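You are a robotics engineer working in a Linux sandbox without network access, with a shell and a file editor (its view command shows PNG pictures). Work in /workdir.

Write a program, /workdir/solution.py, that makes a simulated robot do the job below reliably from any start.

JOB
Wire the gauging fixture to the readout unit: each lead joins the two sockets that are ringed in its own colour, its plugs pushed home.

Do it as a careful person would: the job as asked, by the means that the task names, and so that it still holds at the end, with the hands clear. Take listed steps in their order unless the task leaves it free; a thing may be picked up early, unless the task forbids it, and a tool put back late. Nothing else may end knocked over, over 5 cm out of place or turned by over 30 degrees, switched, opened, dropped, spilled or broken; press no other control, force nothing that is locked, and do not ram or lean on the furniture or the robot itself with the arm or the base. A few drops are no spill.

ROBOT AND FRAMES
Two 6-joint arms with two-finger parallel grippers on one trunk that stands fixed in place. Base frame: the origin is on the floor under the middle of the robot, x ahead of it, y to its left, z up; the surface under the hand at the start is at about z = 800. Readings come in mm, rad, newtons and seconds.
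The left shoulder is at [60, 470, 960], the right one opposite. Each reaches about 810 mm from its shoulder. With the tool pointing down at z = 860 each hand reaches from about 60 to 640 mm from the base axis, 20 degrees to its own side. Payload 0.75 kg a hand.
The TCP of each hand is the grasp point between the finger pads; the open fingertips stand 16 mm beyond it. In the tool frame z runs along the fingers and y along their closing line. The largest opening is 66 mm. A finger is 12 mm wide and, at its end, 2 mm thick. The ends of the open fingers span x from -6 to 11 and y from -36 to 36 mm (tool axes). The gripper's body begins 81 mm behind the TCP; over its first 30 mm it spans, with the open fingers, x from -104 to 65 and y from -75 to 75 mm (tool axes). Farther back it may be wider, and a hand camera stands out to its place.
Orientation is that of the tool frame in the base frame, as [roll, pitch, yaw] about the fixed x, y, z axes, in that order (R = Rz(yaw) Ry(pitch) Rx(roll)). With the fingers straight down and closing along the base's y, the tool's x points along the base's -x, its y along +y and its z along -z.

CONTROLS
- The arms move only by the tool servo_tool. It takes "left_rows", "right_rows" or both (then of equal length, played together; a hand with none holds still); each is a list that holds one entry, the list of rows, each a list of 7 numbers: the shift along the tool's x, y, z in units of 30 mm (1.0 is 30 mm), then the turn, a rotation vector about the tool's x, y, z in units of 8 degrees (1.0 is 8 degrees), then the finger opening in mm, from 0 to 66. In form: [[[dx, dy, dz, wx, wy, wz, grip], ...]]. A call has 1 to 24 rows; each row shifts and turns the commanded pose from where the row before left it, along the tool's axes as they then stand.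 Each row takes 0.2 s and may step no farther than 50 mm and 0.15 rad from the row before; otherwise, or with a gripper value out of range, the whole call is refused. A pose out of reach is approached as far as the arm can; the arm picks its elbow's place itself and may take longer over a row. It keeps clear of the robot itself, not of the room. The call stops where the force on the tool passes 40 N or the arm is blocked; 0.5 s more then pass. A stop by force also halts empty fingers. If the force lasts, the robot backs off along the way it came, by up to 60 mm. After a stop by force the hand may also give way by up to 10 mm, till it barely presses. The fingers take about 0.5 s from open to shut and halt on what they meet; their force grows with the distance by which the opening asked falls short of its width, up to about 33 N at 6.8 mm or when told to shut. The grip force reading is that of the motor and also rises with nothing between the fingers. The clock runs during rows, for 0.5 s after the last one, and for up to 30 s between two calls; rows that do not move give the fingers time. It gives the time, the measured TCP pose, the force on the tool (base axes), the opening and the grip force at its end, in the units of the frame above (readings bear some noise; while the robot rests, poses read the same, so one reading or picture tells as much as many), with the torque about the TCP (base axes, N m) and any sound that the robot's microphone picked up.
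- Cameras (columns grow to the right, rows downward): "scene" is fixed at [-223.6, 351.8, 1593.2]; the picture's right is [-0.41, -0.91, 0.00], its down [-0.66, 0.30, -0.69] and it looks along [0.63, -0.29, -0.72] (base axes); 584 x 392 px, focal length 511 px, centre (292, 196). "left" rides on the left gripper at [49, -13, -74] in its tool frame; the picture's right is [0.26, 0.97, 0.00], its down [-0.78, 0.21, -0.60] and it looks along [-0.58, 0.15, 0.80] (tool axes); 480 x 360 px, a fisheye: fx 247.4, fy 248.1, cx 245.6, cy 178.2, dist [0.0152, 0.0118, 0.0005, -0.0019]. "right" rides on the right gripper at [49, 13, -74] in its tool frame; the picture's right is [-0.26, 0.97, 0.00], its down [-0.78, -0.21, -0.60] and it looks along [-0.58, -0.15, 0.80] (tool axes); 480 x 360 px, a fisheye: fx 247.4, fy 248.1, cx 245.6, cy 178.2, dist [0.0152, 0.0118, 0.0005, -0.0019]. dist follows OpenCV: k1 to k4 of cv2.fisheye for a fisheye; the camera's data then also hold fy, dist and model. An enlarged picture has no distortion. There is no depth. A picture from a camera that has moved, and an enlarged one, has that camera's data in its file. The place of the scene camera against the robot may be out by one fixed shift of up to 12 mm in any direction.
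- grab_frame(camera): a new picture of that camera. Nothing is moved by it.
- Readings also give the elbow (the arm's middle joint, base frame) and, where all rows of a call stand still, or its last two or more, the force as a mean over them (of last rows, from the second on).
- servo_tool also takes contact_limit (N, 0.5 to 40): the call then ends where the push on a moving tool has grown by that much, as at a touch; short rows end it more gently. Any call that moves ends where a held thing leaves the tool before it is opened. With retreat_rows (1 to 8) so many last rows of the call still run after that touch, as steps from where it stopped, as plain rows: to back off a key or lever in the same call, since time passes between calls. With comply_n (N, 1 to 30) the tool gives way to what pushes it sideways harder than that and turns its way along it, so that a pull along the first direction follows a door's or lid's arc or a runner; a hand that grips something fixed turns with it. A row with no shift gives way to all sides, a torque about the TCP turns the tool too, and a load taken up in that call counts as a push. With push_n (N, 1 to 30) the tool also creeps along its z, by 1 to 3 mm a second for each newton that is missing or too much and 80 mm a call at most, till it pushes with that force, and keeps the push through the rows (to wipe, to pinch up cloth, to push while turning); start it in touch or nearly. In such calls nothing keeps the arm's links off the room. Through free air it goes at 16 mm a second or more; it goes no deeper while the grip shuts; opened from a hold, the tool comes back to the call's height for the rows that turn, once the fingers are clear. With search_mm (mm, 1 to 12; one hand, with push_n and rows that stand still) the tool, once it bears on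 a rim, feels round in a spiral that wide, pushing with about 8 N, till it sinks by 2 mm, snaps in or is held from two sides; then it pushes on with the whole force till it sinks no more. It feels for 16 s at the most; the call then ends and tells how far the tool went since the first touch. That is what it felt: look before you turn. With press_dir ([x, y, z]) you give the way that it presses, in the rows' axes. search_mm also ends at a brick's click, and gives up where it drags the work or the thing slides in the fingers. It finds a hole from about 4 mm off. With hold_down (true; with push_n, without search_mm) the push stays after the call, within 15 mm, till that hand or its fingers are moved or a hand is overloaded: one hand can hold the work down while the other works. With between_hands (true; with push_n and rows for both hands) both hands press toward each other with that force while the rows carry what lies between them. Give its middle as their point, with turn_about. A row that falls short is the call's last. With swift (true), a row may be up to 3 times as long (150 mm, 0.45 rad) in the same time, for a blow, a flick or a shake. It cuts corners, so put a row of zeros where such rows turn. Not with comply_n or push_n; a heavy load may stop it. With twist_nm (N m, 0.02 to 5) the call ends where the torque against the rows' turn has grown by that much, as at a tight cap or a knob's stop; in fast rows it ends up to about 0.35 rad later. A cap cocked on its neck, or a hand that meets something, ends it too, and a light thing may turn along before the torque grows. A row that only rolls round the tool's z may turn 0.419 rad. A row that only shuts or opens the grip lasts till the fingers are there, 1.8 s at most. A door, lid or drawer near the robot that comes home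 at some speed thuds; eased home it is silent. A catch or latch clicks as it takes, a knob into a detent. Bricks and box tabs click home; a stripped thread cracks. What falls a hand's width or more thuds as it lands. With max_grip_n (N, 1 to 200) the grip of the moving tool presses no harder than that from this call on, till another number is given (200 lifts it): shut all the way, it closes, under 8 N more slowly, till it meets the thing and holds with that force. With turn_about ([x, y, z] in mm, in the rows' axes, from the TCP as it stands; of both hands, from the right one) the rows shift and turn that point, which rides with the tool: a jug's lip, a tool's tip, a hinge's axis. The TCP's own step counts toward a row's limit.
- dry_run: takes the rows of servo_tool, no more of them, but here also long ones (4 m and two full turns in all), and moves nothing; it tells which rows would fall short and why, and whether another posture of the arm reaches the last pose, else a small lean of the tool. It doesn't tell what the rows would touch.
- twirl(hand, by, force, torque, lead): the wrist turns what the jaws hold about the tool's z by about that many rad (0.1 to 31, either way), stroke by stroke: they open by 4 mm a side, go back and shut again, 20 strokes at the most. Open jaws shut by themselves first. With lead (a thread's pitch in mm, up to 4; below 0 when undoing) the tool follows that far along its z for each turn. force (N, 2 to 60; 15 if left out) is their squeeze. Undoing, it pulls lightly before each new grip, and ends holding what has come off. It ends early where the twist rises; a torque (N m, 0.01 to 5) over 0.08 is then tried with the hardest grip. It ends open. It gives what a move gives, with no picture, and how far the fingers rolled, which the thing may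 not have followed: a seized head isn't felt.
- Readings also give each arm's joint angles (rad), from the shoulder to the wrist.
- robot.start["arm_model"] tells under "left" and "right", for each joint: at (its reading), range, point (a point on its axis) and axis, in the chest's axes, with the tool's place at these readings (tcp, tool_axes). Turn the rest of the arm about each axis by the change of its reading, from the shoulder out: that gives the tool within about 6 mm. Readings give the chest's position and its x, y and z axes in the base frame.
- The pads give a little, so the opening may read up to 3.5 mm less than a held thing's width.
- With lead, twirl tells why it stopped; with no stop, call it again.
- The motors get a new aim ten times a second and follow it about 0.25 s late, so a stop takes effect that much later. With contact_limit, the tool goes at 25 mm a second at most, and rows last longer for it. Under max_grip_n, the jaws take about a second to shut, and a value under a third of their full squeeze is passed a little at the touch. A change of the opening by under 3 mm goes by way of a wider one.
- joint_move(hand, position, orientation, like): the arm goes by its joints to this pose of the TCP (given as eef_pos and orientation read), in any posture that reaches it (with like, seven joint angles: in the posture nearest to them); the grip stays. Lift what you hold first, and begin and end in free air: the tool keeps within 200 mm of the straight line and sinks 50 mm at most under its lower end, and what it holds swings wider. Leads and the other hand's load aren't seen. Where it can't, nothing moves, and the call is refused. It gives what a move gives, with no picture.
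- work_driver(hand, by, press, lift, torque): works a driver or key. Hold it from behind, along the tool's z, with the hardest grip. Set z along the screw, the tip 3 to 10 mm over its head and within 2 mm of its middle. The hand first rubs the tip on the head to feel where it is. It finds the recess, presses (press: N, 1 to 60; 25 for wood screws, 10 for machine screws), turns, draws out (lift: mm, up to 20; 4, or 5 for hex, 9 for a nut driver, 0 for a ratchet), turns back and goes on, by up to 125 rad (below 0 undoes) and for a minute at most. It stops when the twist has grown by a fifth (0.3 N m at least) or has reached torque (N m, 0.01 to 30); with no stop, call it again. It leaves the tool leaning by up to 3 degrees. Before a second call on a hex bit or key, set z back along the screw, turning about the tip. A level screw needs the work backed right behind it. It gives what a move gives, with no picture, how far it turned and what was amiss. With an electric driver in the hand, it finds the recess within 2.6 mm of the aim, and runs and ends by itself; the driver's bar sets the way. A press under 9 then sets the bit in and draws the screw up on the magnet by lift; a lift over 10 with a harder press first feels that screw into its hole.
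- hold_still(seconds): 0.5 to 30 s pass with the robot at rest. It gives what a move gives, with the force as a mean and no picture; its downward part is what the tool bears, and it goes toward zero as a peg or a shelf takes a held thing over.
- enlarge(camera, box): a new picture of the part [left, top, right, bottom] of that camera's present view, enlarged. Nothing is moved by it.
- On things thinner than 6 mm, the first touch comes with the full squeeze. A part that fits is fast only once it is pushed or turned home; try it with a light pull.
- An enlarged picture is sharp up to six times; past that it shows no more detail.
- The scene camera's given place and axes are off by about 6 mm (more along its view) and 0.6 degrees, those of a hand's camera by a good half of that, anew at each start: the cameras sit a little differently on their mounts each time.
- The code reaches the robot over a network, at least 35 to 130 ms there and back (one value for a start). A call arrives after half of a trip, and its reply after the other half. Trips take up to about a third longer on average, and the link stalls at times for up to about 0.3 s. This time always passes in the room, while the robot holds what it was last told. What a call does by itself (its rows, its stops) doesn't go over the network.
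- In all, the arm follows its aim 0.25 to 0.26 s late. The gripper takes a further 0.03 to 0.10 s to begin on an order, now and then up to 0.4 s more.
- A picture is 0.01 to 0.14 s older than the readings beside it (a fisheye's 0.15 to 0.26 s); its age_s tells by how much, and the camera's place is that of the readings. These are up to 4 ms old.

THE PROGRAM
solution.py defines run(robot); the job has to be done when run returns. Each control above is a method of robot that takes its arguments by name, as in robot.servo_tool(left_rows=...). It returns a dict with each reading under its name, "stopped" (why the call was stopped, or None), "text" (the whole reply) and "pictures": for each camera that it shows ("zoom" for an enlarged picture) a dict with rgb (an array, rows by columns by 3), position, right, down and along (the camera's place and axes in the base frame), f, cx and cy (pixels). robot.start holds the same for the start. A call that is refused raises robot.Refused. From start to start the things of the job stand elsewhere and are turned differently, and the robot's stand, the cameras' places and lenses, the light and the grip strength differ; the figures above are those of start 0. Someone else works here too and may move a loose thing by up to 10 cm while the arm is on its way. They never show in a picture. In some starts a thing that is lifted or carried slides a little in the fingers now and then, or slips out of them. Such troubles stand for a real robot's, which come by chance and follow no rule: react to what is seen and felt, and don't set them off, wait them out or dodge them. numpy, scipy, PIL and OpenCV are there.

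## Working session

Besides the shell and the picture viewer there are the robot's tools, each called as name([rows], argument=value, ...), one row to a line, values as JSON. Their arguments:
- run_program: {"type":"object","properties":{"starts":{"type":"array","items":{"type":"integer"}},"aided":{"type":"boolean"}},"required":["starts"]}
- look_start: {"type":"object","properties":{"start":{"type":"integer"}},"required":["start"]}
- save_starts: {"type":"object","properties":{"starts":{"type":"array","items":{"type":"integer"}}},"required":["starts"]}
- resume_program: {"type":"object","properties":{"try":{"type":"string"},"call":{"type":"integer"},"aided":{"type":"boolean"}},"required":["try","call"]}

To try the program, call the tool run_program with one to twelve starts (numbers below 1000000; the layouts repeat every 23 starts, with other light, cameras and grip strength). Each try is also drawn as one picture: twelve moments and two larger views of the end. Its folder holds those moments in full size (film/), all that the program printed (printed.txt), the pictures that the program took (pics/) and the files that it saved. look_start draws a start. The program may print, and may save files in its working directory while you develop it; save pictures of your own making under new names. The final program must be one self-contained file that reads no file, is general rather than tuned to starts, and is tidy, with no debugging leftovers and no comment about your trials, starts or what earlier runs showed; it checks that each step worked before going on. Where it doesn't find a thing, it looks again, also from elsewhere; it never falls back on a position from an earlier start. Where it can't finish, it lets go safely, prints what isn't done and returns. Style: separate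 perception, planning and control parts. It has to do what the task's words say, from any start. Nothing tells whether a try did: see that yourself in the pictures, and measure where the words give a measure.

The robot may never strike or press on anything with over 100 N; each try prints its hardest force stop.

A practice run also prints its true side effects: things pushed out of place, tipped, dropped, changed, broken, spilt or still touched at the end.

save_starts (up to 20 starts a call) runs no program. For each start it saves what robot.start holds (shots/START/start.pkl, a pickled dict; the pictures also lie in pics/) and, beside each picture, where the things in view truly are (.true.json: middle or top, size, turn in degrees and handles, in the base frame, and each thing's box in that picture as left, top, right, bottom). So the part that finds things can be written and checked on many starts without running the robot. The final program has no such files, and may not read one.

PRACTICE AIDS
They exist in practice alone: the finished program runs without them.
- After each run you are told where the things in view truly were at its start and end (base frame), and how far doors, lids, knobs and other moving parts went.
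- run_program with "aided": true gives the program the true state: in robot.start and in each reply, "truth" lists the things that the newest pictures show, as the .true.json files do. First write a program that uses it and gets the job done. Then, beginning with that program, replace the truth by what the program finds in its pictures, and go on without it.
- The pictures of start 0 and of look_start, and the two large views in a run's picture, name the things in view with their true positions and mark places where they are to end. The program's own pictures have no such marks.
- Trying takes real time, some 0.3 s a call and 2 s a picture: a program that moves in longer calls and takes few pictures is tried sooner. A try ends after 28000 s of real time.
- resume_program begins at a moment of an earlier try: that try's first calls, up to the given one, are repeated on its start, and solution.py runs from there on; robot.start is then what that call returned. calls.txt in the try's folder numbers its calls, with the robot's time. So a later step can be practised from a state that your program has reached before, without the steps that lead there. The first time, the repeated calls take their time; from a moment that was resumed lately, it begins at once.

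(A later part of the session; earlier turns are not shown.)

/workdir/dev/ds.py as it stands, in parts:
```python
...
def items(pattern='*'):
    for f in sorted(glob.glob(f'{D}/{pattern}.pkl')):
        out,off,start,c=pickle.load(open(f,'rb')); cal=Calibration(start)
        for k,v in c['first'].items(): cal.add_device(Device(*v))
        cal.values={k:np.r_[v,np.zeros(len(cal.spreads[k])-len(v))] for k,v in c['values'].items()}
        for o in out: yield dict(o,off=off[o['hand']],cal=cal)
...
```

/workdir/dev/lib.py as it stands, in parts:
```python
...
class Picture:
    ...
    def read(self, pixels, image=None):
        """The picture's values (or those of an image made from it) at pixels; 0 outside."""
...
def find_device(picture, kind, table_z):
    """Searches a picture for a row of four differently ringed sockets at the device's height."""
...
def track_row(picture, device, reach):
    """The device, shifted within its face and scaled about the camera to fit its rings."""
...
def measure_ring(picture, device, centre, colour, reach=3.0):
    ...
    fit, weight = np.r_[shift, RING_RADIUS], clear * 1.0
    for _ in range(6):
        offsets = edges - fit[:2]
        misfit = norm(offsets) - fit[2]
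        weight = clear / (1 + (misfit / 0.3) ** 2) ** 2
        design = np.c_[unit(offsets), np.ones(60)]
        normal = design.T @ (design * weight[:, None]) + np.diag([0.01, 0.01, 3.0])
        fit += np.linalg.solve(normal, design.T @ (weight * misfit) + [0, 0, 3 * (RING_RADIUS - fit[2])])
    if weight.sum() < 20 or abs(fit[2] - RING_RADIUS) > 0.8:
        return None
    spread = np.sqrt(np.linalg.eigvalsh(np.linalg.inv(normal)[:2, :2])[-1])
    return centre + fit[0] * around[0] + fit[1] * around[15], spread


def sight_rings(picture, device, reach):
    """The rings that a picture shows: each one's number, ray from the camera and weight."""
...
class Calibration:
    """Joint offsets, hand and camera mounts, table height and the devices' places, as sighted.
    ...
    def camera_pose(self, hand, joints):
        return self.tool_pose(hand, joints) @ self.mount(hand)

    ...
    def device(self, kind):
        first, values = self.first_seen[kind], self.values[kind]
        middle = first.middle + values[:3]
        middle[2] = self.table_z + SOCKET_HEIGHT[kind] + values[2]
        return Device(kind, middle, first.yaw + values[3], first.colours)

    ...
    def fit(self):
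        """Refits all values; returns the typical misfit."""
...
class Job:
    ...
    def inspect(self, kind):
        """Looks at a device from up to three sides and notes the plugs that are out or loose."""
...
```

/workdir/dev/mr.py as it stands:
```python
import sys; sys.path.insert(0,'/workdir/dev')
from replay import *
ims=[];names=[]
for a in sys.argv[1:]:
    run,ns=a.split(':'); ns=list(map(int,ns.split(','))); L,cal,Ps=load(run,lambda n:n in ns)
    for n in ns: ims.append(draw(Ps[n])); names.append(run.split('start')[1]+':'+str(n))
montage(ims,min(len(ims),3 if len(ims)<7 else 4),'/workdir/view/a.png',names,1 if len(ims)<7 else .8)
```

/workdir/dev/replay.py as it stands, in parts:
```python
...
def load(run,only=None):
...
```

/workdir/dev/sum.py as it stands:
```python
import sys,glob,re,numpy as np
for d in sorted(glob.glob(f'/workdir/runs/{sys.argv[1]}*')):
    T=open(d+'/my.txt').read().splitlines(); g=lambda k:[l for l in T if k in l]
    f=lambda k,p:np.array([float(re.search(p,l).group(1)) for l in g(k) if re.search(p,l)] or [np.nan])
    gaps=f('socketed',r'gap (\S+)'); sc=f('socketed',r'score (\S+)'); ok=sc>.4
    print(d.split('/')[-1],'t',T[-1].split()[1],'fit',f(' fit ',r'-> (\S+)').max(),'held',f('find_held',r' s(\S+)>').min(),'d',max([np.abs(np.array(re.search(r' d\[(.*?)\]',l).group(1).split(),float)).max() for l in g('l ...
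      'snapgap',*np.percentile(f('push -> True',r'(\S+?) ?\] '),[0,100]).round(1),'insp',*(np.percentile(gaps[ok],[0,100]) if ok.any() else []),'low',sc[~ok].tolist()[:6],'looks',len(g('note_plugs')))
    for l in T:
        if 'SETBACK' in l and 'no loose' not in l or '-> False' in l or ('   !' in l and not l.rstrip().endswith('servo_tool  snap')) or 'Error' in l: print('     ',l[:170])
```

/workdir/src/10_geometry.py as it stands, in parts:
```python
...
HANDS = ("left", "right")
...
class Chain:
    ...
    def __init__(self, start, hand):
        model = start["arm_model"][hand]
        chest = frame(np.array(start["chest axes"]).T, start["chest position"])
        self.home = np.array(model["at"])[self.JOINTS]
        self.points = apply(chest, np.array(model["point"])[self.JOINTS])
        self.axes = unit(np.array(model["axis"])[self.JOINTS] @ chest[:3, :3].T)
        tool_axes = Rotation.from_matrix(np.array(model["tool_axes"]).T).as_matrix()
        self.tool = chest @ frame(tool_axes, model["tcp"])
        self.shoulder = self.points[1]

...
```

```bash
cd /workdir; grep -h cross_check runs/020_*/my.txt | cut -c1-220; grep -h ' fit ' runs/020_start{4,16,0}/my.txt | awk '{printf "%s/%s ",$5,$6} END{print ""}'; for r in 020_start4 020_start0 020_start6 020_start15; do python dev/sum.py $r | cut -c1-200; done; cut -c1-200 runs/020_start16/my.txt | grep -v ' fit \|socketed' | awk '$2>330 && $2<420' | head -50
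```

```text
 70 168.5 cross_check fixture -> None [<fixture [434.7 251.3 866.9] -0.008> <readout [396.8 -18.1 829.5] -0.007>][ 0.4 -0.1  0.5  0.3 -2.9  0.4][ 0.4  0.2 -0.3 -2.  -0.6 -0.3]
 84 210.6 cross_check readout -> None [<fixture [435.1 252.5 867.8] -0.004> <readout [396.7 -17.6 830.5] 0.001>][ 0.3 -0.3  0.6  0.3 -2.9  0.5][ 0.4  0.1 -0.3 -2.  -0.6 -0.7]
 50 110.8 cross_check fixture -> None [<fixture [477.7 206.7 867.8] 0.008> <readout [443.3 -63.6 830.4] 0.007>][-1.2  0.1  0.   2.   0.3  1.9][ 1.3  0.2 -0.4 -2.2 -1.5  1. ]
 63 153.0 cross_check readout -> None [<fixture [477.9 206.6 867.2] 0.008> <readout [443.4 -64.  829.8] 0.008>][-1.2  0.1 -0.   2.   0.3  1.9][ 1.2  0.2 -0.4 -2.1 -1.5  0.9]
 53 130.0 cross_check fixture -> None [<fixture [529.1 107.6 868.5] 0.002> <readout [ 492.6 -162.2  830.1] 0.004>][ 0.7  0.6 -0.8 -2.   0.7  3. ][-0.2 -0.2  0.2  1.  -1.1  1.8]
 65 162.9 cross_check readout -> None [<fixture [529.4 107.8 869.6] 0.002> <readout [ 492.8 -162.2  830.8] 0.003>][ 0.7  0.4 -0.8 -2.   0.7  3. ][-0.2 -0.3  0.3  1.  -1.1  1.7]
 46 101.6 cross_check fixture -> None [<fixture [525.1 245.5 867. ] -0.010> <readout [504.7 -31.5 829.6] -0.026>][-0.  -0.1  0.3  2.3 -0.3  0.2][-0.1  0.4 -0.4 -4.9  0.1 -5. ]
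 56 130.3 cross_check readout -> None [<fixture [528.3 251.8 867.2] 0.004> <readout [491.7 -18.8 829.1] 0.004>][-0.8 -0.1  0.3  2.3 -0.3  0.2][ 1.6  0.5 -0.4 -4.9  0.1 -4.9]
 51 115.2 cross_check fixture -> None [<fixture [425.7 158.6 866.5] 0.008> <readout [ 391.5 -111.5  828.2] 0.010>][-0.   0.4 -0.2 -0.8  1.6  0.8][ 0.9  0.4 -0.1 -1.1 -1.4 -5. ]
 64 153.2 cross_check readout -> None [<fixture [426.1 159.2 867.3] 0.011> <readout [ 391.6 -111.3  828.8] 0.012>][-0.1  0.3 -0.1 -0.8  1.6  0.9][ 0.9  0.3 -0.1 -1.  -1.4 -5.1]
0.27/4 0.27/7 0.26/8 0.29/9 0.25/14 0.24/16 0.24/20 0.24/20 0.24/20 0.20/4 0.18/8 0.19/8 0.19/15 0.18/16 0.18/16 0.18/19 0.18/20 0.19/20 0.20/24 0.20/24 0.20/24 0.28/0 0.28/0 0.28/0 0.25/1 0.22/4 0.24/8 0.27/14 0.24/15 0.24/15 0.24/17 0.24/17 0.24/17 0.26/20 0.27/21 0.26/21 
020_start4 t 648.8 fit 0.29 held 0.86 d 0.7 snapgap -0.7 0.0 insp 0.3 1.5 low [] looks 38
020_start0 t 487.9 fit 0.28 held 0.86 d 1.2 snapgap -0.8 1.5 insp -0.3 0.7 low [] looks 10
       22  49.4 learn -> False 
020_start6 t 447.3 fit 0.28 held 0.94 d 0.9 snapgap 0.2 0.5 insp -0.1 0.5 low [] looks 13
020_start15 t 425.9 fit 0.21 held 0.82 d 1.4 snapgap -1.5 -0.8 insp -0.1 0.5 low [] looks 10
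163 336.0 find_held_plug -> <b [16.   0.1 19. ] h-0 p29 s0.96> 
163 336.0 line_up -> <I <b [16.   0.1 19. ] h-0 p29 s0.96> d[-0.9 -0.2  0. ] side[-0.99, 0.1, 0.0]> 
165 338.6 settle -> 0.97 [-0.8  0.5 -0. ]
166 340.2 enter -> True [0.3 0.3 4.2]  w11.5
167 342.4    ! servo_tool  snap
167 342.4 push -> True [ 0.5  0.2 -0.9] snap w11.5
168 343.6 withstands_pull -> True [ 0.3  0.1 -0.9] snap w11.5
170 346.1 connect fixture blue -> None 
173 353.5 note_plugs -> [<r [391.9 231.3 808.5] h93 p0 s0.92> <g [353.4 218.5 808.3] h88 p0 s0.90>] 
173 353.5 close_in <g [352.7 218.2 808.5] h90 p1 s0.93> fixture 21.00 -> [<g [353.4 218.5 808.3] h88 p0 s0.90> <G l o21 lean30 roll-0>] 
175 356.1 settle -> 0.83 [-1.9 -0.6 -0.3]
177 358.9 take -> <g [18.2  1.5 20.8] h-0 p30 s0.90> 11.6
177 358.9 pick fixture green 21.00 -> [ <g [18.2  1.5 20.8] h-0 p30 s0.90>] 
180 367.6 find_held_plug -> <g [16.8  0.1 20. ] h-0 p29 s0.98> 
180 367.6 line_up -> <I <g [16.8  0.1 20. ] h-0 p29 s0.98> d[-0.6  0.3  0. ] side[-0.41, 0.91, 0.0]> 
181 369.0 settle -> 0.96 [-0.2  0.7  2.2]
183 372.2 enter -> True [ 0.8 -0.1  4.2]  w11.6
184 374.4    ! servo_tool  snap
184 374.4 push -> True [ 1.  -0.5 -1.1] snap w11.6
185 375.6 withstands_pull -> True [ 0.9 -0.7 -1. ] snap w11.6
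187 378.1 connect fixture green -> None 
190 385.5 note_plugs -> [<y [456.4 230.1 808.4] h92 p0 s0.90>] 
190 385.5 close_in <y [457.2 230.4 808.5] h92 p1 s0.80> fixture 21.00 -> [<y [456.4 230.1 808.4] h92 p0 s0.90> <G l o21 lean30 roll0>] 
194 390.8 settle -> 26.96 [-6.9  5.1 26.7]
194 390.8 take SETBACK the fingers did not get beside the plug
194 390.8 pick SETBACK the fingers did not get beside the plug
196 394.3 note_plugs -> [<y [456.5 230.3 808.5] h92 p1 s0.82>] 
196 394.3 close_in <y [456.4 230.1 808.4] h92 p0 s0.90> fixture 21.00 -> [<y [456.5 230.3 808.5] h92 p1 s0.82> <G l o21 lean30 roll0>] 
200 399.6 settle -> 25.30 [-3.7  4.3 25.2]
200 399.6 take SETBACK the fingers did not get beside the plug
200 399.6 pick SETBACK the fingers did not get beside the plug
202 403.1 note_plugs -> [<y [456.4 230.3 808.7] h92 p1 s0.85>] 
202 403.1 close_in <y [456.5 230.3 808.5] h92 p1 s0.82> fixture 17.00 -> [<y [456.4 230.3 808.7] h92 p1 s0.85> <G l o17 lean30 roll0>] 
206 408.6 settle -> 26.62 [-5.2  4.8 26.5]
206 408.6 take SETBACK the fingers did not get beside the plug
206 408.6 pick SETBACK the fingers did not get beside the plug
208 412.1 note_plugs -> [<y [456.2 230.3 808.4] h92 p0 s0.95>] 
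208 412.1 close_in <y [456.4 230.3 808.7] h92 p1 s0.85> fixture 25.00 -> [<y [456.2 230.3 808.4] h92 p0 s0.95> <G l o25 lean30 roll0>] 
212 417.7 settle -> 28.74 [-5.3  4.9 28.6]
212 417.7 take SETBACK the fingers did not get beside the plug
212 417.7 pick SETBACK the fingers did not get beside the plug
```

```bash
cd /workdir; cat > /tmp/a.py <<'E'
import sys; sys.path.insert(0,'/workdir/dev')
from replay import *
L,cal,Ps=load(sys.argv[1],lambda n:False); h=sys.argv[4] if len(sys.argv)>4 else 'left'
np.set_printoptions(precision=2,suppress=True)
for n,name,kw,r in L:
    if int(sys.argv[2])<=n<=int(sys.argv[3]) and name in('servo_tool','joint_move'):
        print(n,name,r['t'],np.array(r[h+'_eef_pos']),np.array(r[h+'_force']),np.array(r[h+'_joint angles']),r['stopped'], len(kw.get(h+'_rows',[[]])[0]), [l for l in r['text'].split('\n') if not l.startswith(('t:','left_','right_','chest'))])
E
cp /tmp/a.py dev/calls.py; OMP_NUM_THREADS=1 python dev/calls.py 020_start16 171 195 | cut -c1-330;  grep -n 'red 21' runs/020_start16/my.txt | head -3; grep 'close_in <r' runs/020_start16/my.txt | head -3
```

```text
171 servo_tool 351.8 [347.5 153.4 977.9] [-5.4  5.5 -0.8] [ 0.95  0.56  0.    1.12 -0.27  1.9  -0.71] None 24 ["left joints allow a turn about the tool's z of: [2.269, -3.665]"]
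172 servo_tool 353.5 [346.6 154.6 859.5] [ 1.3 -0.7  1.5] [ 0.95  0.67  0.    1.33 -0.26  1.59 -0.61] None 6 ["left joints allow a turn about the tool's z of: [2.443, -3.665]"]
174 servo_tool 355.1 [346.  191.4 825.6] [ 4.9 -7.9 -3.2] [ 0.91  0.63  0.    1.53 -0.29  1.42 -0.61] None 4 ["left joints allow a turn about the tool's z of: [2.443, -3.665]"]
175 servo_tool 356.1 [346.1 192.2 814.7] [ 0.8 -1.8  2.7] [ 0.91  0.65  0.    1.53 -0.29  1.39 -0.61] None 2 ["left joints allow a turn about the tool's z of: [2.443, -3.665]"]
176 servo_tool 357.5 [346.4 192.7 814.4] [-0.8 -0.3  3.6] [ 0.91  0.65  0.    1.53 -0.29  1.39 -0.61] None 3 ["left joints allow a turn about the tool's z of: [2.443, -3.665]"]
177 servo_tool 358.9 [348.8 168.2 858.6] [ 0.   0.7 -3.7] [ 0.94  0.64  0.    1.39 -0.27  1.55 -0.63] None 4 ["left joints allow a turn about the tool's z of: [2.269, -3.665]"]
178 servo_tool 364.4 [435.4  64.2 981.4] [ 8.3 -6.9  0. ] [ 0.61  0.41  0.    1.46  0.81  0.95 -1.32] None 24 ["left joints allow a turn about the tool's z of: [1.745, -4.363]"]
179 servo_tool 367.6 [530.8 104.  930.4] [ 1.1 -1.1  3.1] [ 0.49  0.5   0.    1.65  1.52  0.54 -1.89] None 13 ["left joints allow a turn about the tool's z of: [1.047, -4.887]"]
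181 servo_tool 369.0 [529.3 103.8 910.3] [ 1.2 -1.   3. ] [ 0.49  0.54  0.    1.68  1.64  0.55 -2.03] None 4 ["left joints allow a turn about the tool's z of: [1.047, -5.061]"]
182 servo_tool 371.0 [528.9 104.6 904.4] [-2.8  2.  12. ] [ 0.48  0.55  0.    1.68  1.68  0.56 -2.07] None 7 ["left joints allow a turn about the tool's z of: [0.873, -5.061]"]
183 servo_tool 372.2 [530.7 103.3 900.9] [-6.   3.4  7.2] [ 0.49  0.56  0.    1.67  1.65  0.55 -2.04] None 2 ["left joints allow a turn about the tool's z of: [0.873, -5.061]"]
184 servo_tool 374.4 [531.  103.  895.6] [-0.8  0.8 14.5] [ 0.49  0.57  0.    1.67  1.67  0.55 -2.07] None 8 ["left joints allow a turn about the tool's z of: [0.873, -5.061]", 'heard: snap']
185 servo_tool 375.6 [531.  103.  895.6] [ 1.6 -1.5  1.8] [ 0.49  0.57  0.    1.67  1.68  0.55 -2.07] None 3 ["left joints allow a turn about the tool's z of: [0.873, -5.061]"]
186 servo_tool 377.0 [530.6 103.  895.2] [ 3.7 -0.9  0.1] [ 0.49  0.57  0.    1.67  1.68  0.55 -2.07] None 3 ["left joints allow a turn about the tool's z of: [0.873, -5.061]"]
187 servo_tool 378.1 [519.  127.8 923.2] [ 7.7 -4.2 -3.7] [ 0.45  0.46  0.    1.76  1.62  0.58 -2.04] None 3 ["left joints allow a turn about the tool's z of: [1.047, -5.061]"]
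188 servo_tool 383.5 [ 444.5  174.3 1025. ] [ 2.3 -0.6  0.4] [ 0.77  0.82  0.    0.46 -0.35  2.18 -1.  ] None 24 ['left hand out of reach, approached as far as the arm can: row 22 (row 22: joint 5 at its end (1 is at the shoulder); short by 3.0 mm and 0.035 rad)', "left joints allow a turn about the tool's z of: [1.92, -4.014]"]
189 servo_tool 385.5 [440.8 168.6 899.4] [ 1.5 -2.4  2.5] [ 0.78  0.8   0.    0.93 -0.28  1.78 -0.81] None 7 ["left joints allow a turn about the tool's z of: [2.094, -3.84]"]
191 servo_tool 387.5 [444.  202.5 854.4] [ 1.5 -0.7  2.3] [ 0.74  0.75  0.    1.18 -0.3   1.57 -0.79] None 6 ["left joints allow a turn about the tool's z of: [2.269, -3.84]"]
192 servo_tool 388.9 [445.2 206.  841. ] [-6.6  5.7  1.8] [ 0.73  0.77  0.    1.19 -0.32  1.54 -0.77] None 4 ["left joints allow a turn about the tool's z of: [2.269, -3.84]"]
193 servo_tool 389.8 [445.8 209.3 841.4] [-7.3  6.3  0.3] [ 0.73  0.78  0.    1.19 -0.32  1.55 -0.77] None 2 ["left joints allow a turn about the tool's z of: [2.269, -3.84]"]
194 servo_tool 390.8 [446.7 209.1 841.5] [-5.   3.9  0.8] [ 0.73  0.78  0.    1.19 -0.33  1.55 -0.77] None 2 ["left joints allow a turn about the tool's z of: [2.269, -3.84]"]
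195 servo_tool 394.3 [451.  167.2 889.1] [ 2.  -0.8  3.3] [ 0.78  0.85  0.    0.88 -0.31  1.78 -0.8 ] None 14 ["left joints allow a turn about the tool's z of: [2.269, -3.84]"]
52:113 250.8 pick readout red 21.00 -> [ <r [16.   1.1 21.5] h0 p31 s0.95>] 
109 245.4 close_in <r [ 393.8 -283.9  807.7] h-90 p-0 s0.95> readout 21.00 -> [<r [ 393.2 -284.   807.3] h-90 p-1 s0.95> <G r o21 lean30 roll0>] 
220 429.8 close_in <r [391.9 231.3 808.5] h93 p0 s0.92> fixture 21.00 -> [<r [391.9 231.  808.2] h93 p-0 s0.98> <G l o21 lean30 roll0>] 
226 438.1 close_in <r [391.9 231.  808.2] h93 p-0 s0.98> fixture 21.00 -> [<r [391.6 230.9 808.1] h93 p-0 s0.95> <G l o21 lean30 roll0>] 
```

View /workdir/runs/020_start16/film.png

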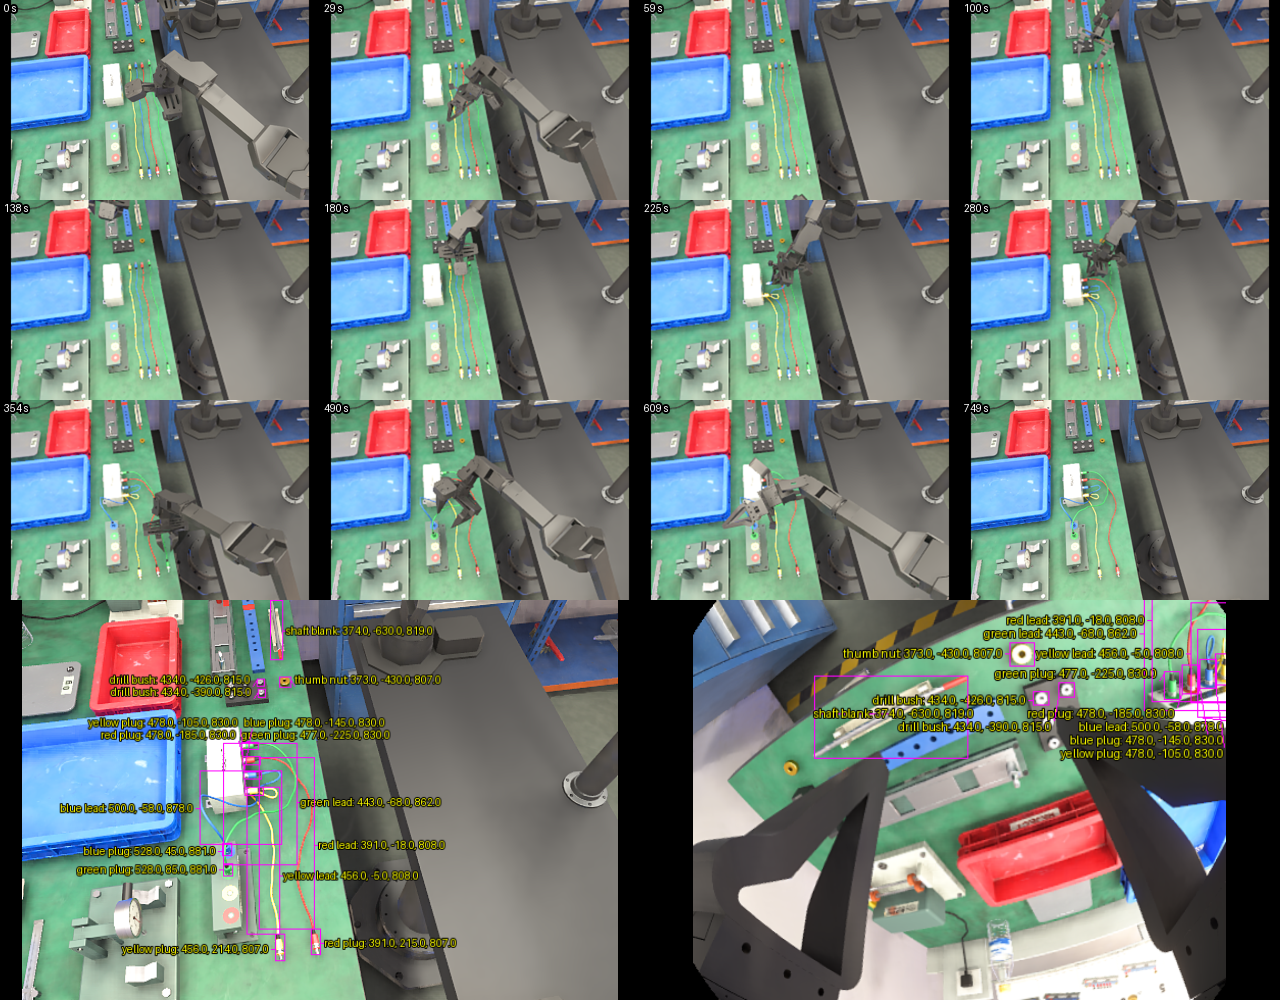

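```bash
cd /workdir; cat > /tmp/a.py <<'E'
import sys; sys.path.insert(0,'/workdir/dev')
from replay import *
import collections,re
L,cal,Ps=load('020_start16',lambda n:False)
np.set_printoptions(precision=2,suppress=True)
for h in HANDS: print(np.array(L[0][3]['arm_model'][h]['range']).T)
print([ (k,v) for k,v in L[188][3].items() if not k.startswith(('left_','right_','chest','text','truth'))], [k for k in L[188][3]])
C=collections.Counter()
for f in sorted(glob.glob('/workdir/runs/0[12][078]_*/log.pkl')):
    for n,name,kw,r in read(f,False):
        for l in r.get('text','').split('\n'):
            if not l.startswith(('t:','left_','right_','chest','left joints allow','right joints allow')):
                k=re.sub(r'[-\d.]+','#',l)[:110]; C[k]+=1
                if 'reach' in l or 'short' in l: print(f.split('/')[-2],n,l[:200])
for k,v in C.most_common(25): print(v,k)
E
OMP_NUM_THREADS=1 python /tmp/a.py | cut -c1-600
```

```text
[[-3.05 -1.82  0.    0.03 -3.05 -1.83 -3.05]
 [ 3.05  1.22  0.    3.11  3.05  2.2   3.05]]
[[-3.05 -1.82  0.    0.03 -3.05 -1.83 -3.05]
 [ 3.05  1.22  0.    3.11  3.05  2.2   3.05]]
[('stopped', None), ('t', 383.5), ('left hand out of reach, approached as far as the arm can', 'row 22 (row 22: joint 5 at its end (1 is at the shoulder); short by 3.0 mm and 0.035 rad)'), ("left joints allow a turn about the tool's z of", [1.92, -4.014]), ('pictures', {})] ['stopped', 'text', 't', 'left_eef_pos', 'left_orientation', 'left_force', 'left_ft_torque', 'left_width', 'left_grasp_force', 'left_joint angles', 'left_elbow', 'left hand out of reach, approached as far as the arm can', 'right_eef_pos', 'right_orientation', 'right_force', 'right_ft_torque', 'right_width', 'right_grasp_for
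020_start16 188 left hand out of reach, approached as far as the arm can: row 22 (row 22: joint 5 at its end (1 is at the shoulder); short by 3.0 mm and 0.035 rad)
865 taken
534 # times; it has an f, cx and cy of its own
272 stops so far: #, the hardest at # N
189 heard: snap
12 heard: pop
1 heard: pop, thud
1 stopped in row # (left hand): the force on the tool passed its limit at # N (the readings are from after the s
1 left hand out of reach, approached as far as the arm can: row # (row #: joint # at its end (# is at the should
```

```bash
cd /workdir; grep -H 'pop' runs/01[78]*/my.txt runs/020*/my.txt | cut -c1-150; grep -B3 -A3 'learn -> False' runs/020_start0/my.txt | cut -c1-250; OMP_NUM_THREADS=1 python - <<'E'
import sys; sys.path.insert(0,'/workdir/dev')
from replay import *
L=read('/workdir/runs/020_start0/log.pkl',False); print([e[0] for e in L if e[1]=='grab_frame'][:20])
import collections
for f in sorted(glob.glob('/workdir/runs/0[12][078]_*/log.pkl')):
    p=[(n,r['heard']) for n,name,kw,r in read(f,False) if 'pop' in str(r.get('heard',''))]
    if p: print(f,p)
E
```

```text
runs/017_start3/my.txt:257 595.7    ! servo_tool  pop, thud
 22  49.4 fit -> 0.28 0
 22  49.4 fit -> 0.28 0
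 22  49.4 fit -> 0.28 0
 22  49.4 learn -> False 
 44 102.6 fit -> 0.25 1
 44 102.6 fit -> 0.22 4
 44 102.6 fit -> 0.24 8
[6, 8, 10, 12, 14, 17, 19, 22, 26, 28, 30, 32, 34, 37, 39, 41, 44, 49, 51, 53]
/workdir/runs/010_start0/log.pkl [(35, 'pop'), (63, 'pop'), (74, 'pop'), (102, 'pop'), (113, 'pop'), (141, 'pop'), (167, 'pop'), (176, 'pop'), (185, 'pop'), (193, 'pop'), (220, 'pop'), (266, 'pop')]
/workdir/runs/017_start3/log.pkl [(257, 'pop, thud')]
```

```bash
cd /workdir; OMP_NUM_THREADS=1 python dev/mr.py 020_start0:6,8,10,12,14,17,26,28
```

```text
(no output)
```

View /workdir/view/a.png

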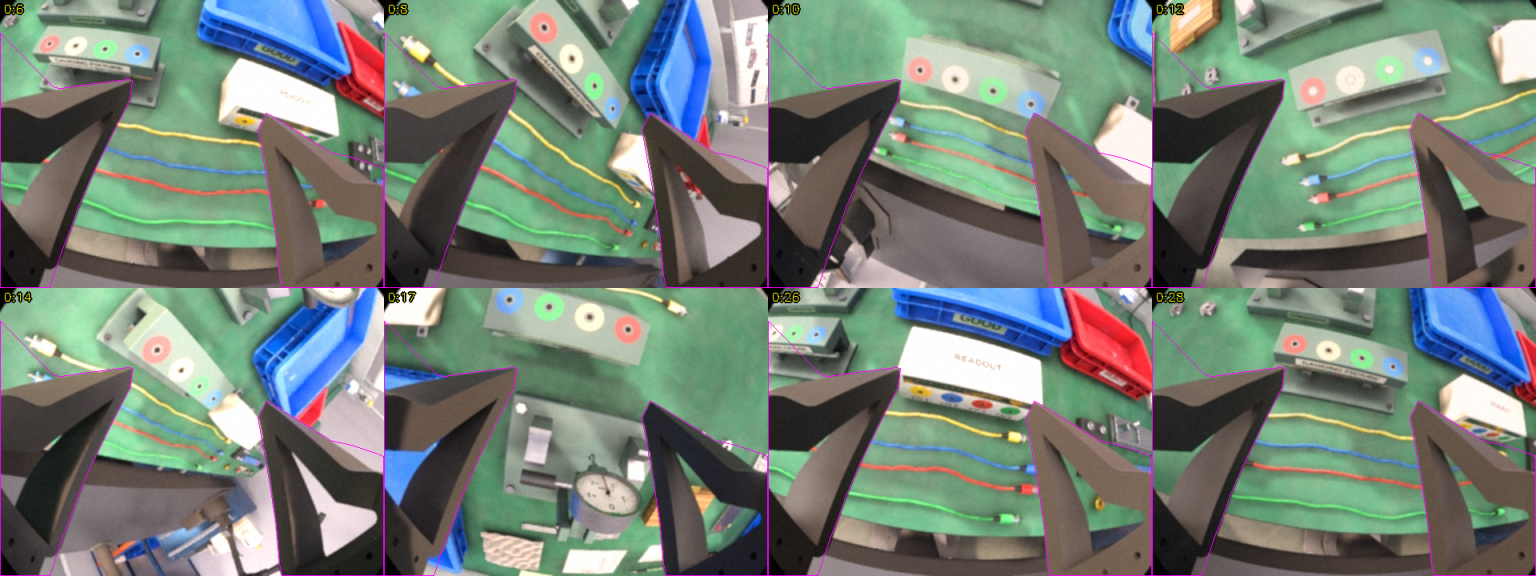

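```bash
cd /workdir; cat > /tmp/a.py <<'E'
import sys; sys.path.insert(0,'/workdir/dev')
from replay import *
ns=[6,8,10,12,14,17,19,22]
L,cal,Ps=load('020_start0',lambda n:n in ns)
c=Calibration(L[0][3])
for n in ns:
    P=Ps[n]; P.pose=c.camera_pose(P.hand,P.joints); d=find_device(P,'fixture',800.); print(n,d)
    if d: print('   ',track_row(P,d,12)[1].round(2).tolist(),len(sight_rings(P,d,12)))
E
OMP_NUM_THREADS=1 python /tmp/a.py
```

```text
6 Device(kind='fixture', middle=array([452. , 280.3, 867. ]), yaw=np.float64(-0.0), colours=('blue', 'green', 'yellow', 'red'))
    [0.4000000059604645, 0.5799999833106995, 0.6000000238418579, 0.2199999988079071] 0
8 Device(kind='fixture', middle=array([448., 269., 867.]), yaw=np.float64(-0.0), colours=('blue', 'green', 'yellow', 'red'))
    [0.6499999761581421, 0.7699999809265137, 0.8100000023841858, 0.7900000214576721] 1
10 Device(kind='fixture', middle=array([429. , 263.6, 867. ]), yaw=np.float64(0.015871682991790054), colours=('blue', 'green', 'yellow', 'red'))
    [0.7300000190734863, 0.6399999856948853, 0.7200000286102295, 0.6200000047683716] 1
12 None
14 Device(kind='fixture', middle=array([425.5, 251.5, 867. ]), yaw=np.float64(-0.047583103276983396), colours=('blue', 'green', 'yellow', 'red'))
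    [0.5, 0.6200000047683716, 0.6899999976158142, 0.7300000190734863] 1
17 Device(kind='fixture', middle=array([416.5, 261.1, 867. ]), yaw=np.float64(-0.01587168299179005), colours=('blue', 'green', 'yellow', 'red'))
    [0.7099999785423279, 0.7300000190734863, 0.800000011920929, 0.7699999809265137] 0
19 None
22 Device(kind='fixture', middle=array([431. , 236.4, 867. ]), yaw=np.float64(-0.0461211160145112), colours=('blue', 'green', 'yellow', 'red'))
    [0.4699999988079071, 0.6299999952316284, 0.7699999809265137, 0.7300000190734863] 0
```

```bash
cd /workdir; cat > /tmp/a.py <<'E'
import sys; sys.path.insert(0,'/workdir/dev')
from replay import *
import lib,inspect
src=inspect.getsource(lib.measure_ring).replace("    if weight.sum() < 20","    print('      ',colour,round(weight.sum(),1),clear.sum(),fit.round(2).tolist())\n    if weight.sum() < 20")
exec(src,lib.__dict__)
ns=[8,10,17]
L,cal,Ps=load('020_start0',lambda n:n in ns)
c=Calibration(L[0][3])
for n in ns:
    P=Ps[n]; print(n,'final'); lib.sight_rings(P,cal.device('fixture'),3)
    P.pose=c.camera_pose(P.hand,P.joints); d=find_device(P,'fixture',800.); print(n,'first')
    lib.sight_rings(P,d,12)
print(cal.values['left'][6:9])
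E
OMP_NUM_THREADS=1 python /tmp/a.py
```

```text
8 final
       blue 23.3 60 [-0.4, 0.54, 14.14]
       green 30.4 60 [-0.36, 0.5, 14.07]
       yellow 32.2 60 [-0.21, 0.49, 14.37]
       red 32.6 60 [-0.24, 0.38, 14.14]
8 first
       blue 19.6 60 [0.73, -0.49, 14.23]
       green 20.1 60 [-0.29, -0.68, 14.29]
       yellow 9.1 60 [0.65, -0.76, 14.09]
       red 16.3 60 [0.06, -2.11, 14.13]
10 final
       blue 35.1 60 [-0.16, 0.06, 14.07]
       green 36.5 60 [-0.06, 0.22, 13.96]
       yellow 37.0 60 [-0.04, 0.38, 14.18]
       red 36.7 60 [0.06, 0.3, 13.98]
10 first
       blue 16.1 60 [-0.73, 0.23, 14.17]
       green 21.4 60 [-0.58, -0.53, 14.49]
       yellow 14.6 60 [-0.78, -0.7, 14.15]
       red 18.9 60 [1.08, -1.11, 14.22]
17 final
       blue 33.4 40 [-0.48, 0.1, 14.08]
       green 37.9 50 [-0.37, 0.04, 14.04]
       yellow 45.0 60 [-0.3, 0.01, 14.34]
       red 39.4 60 [-0.11, 0.14, 14.16]
17 first
       blue 15.7 40 [-0.43, 1.75, 14.24]
       green 13.3 52 [-0.23, 1.43, 14.18]
       yellow 9.4 57 [1.1, -0.76, 14.08]
       red 9.4 60 [-0.43, 0.69, 14.07]
[-0.6  0.8  8.1]
```

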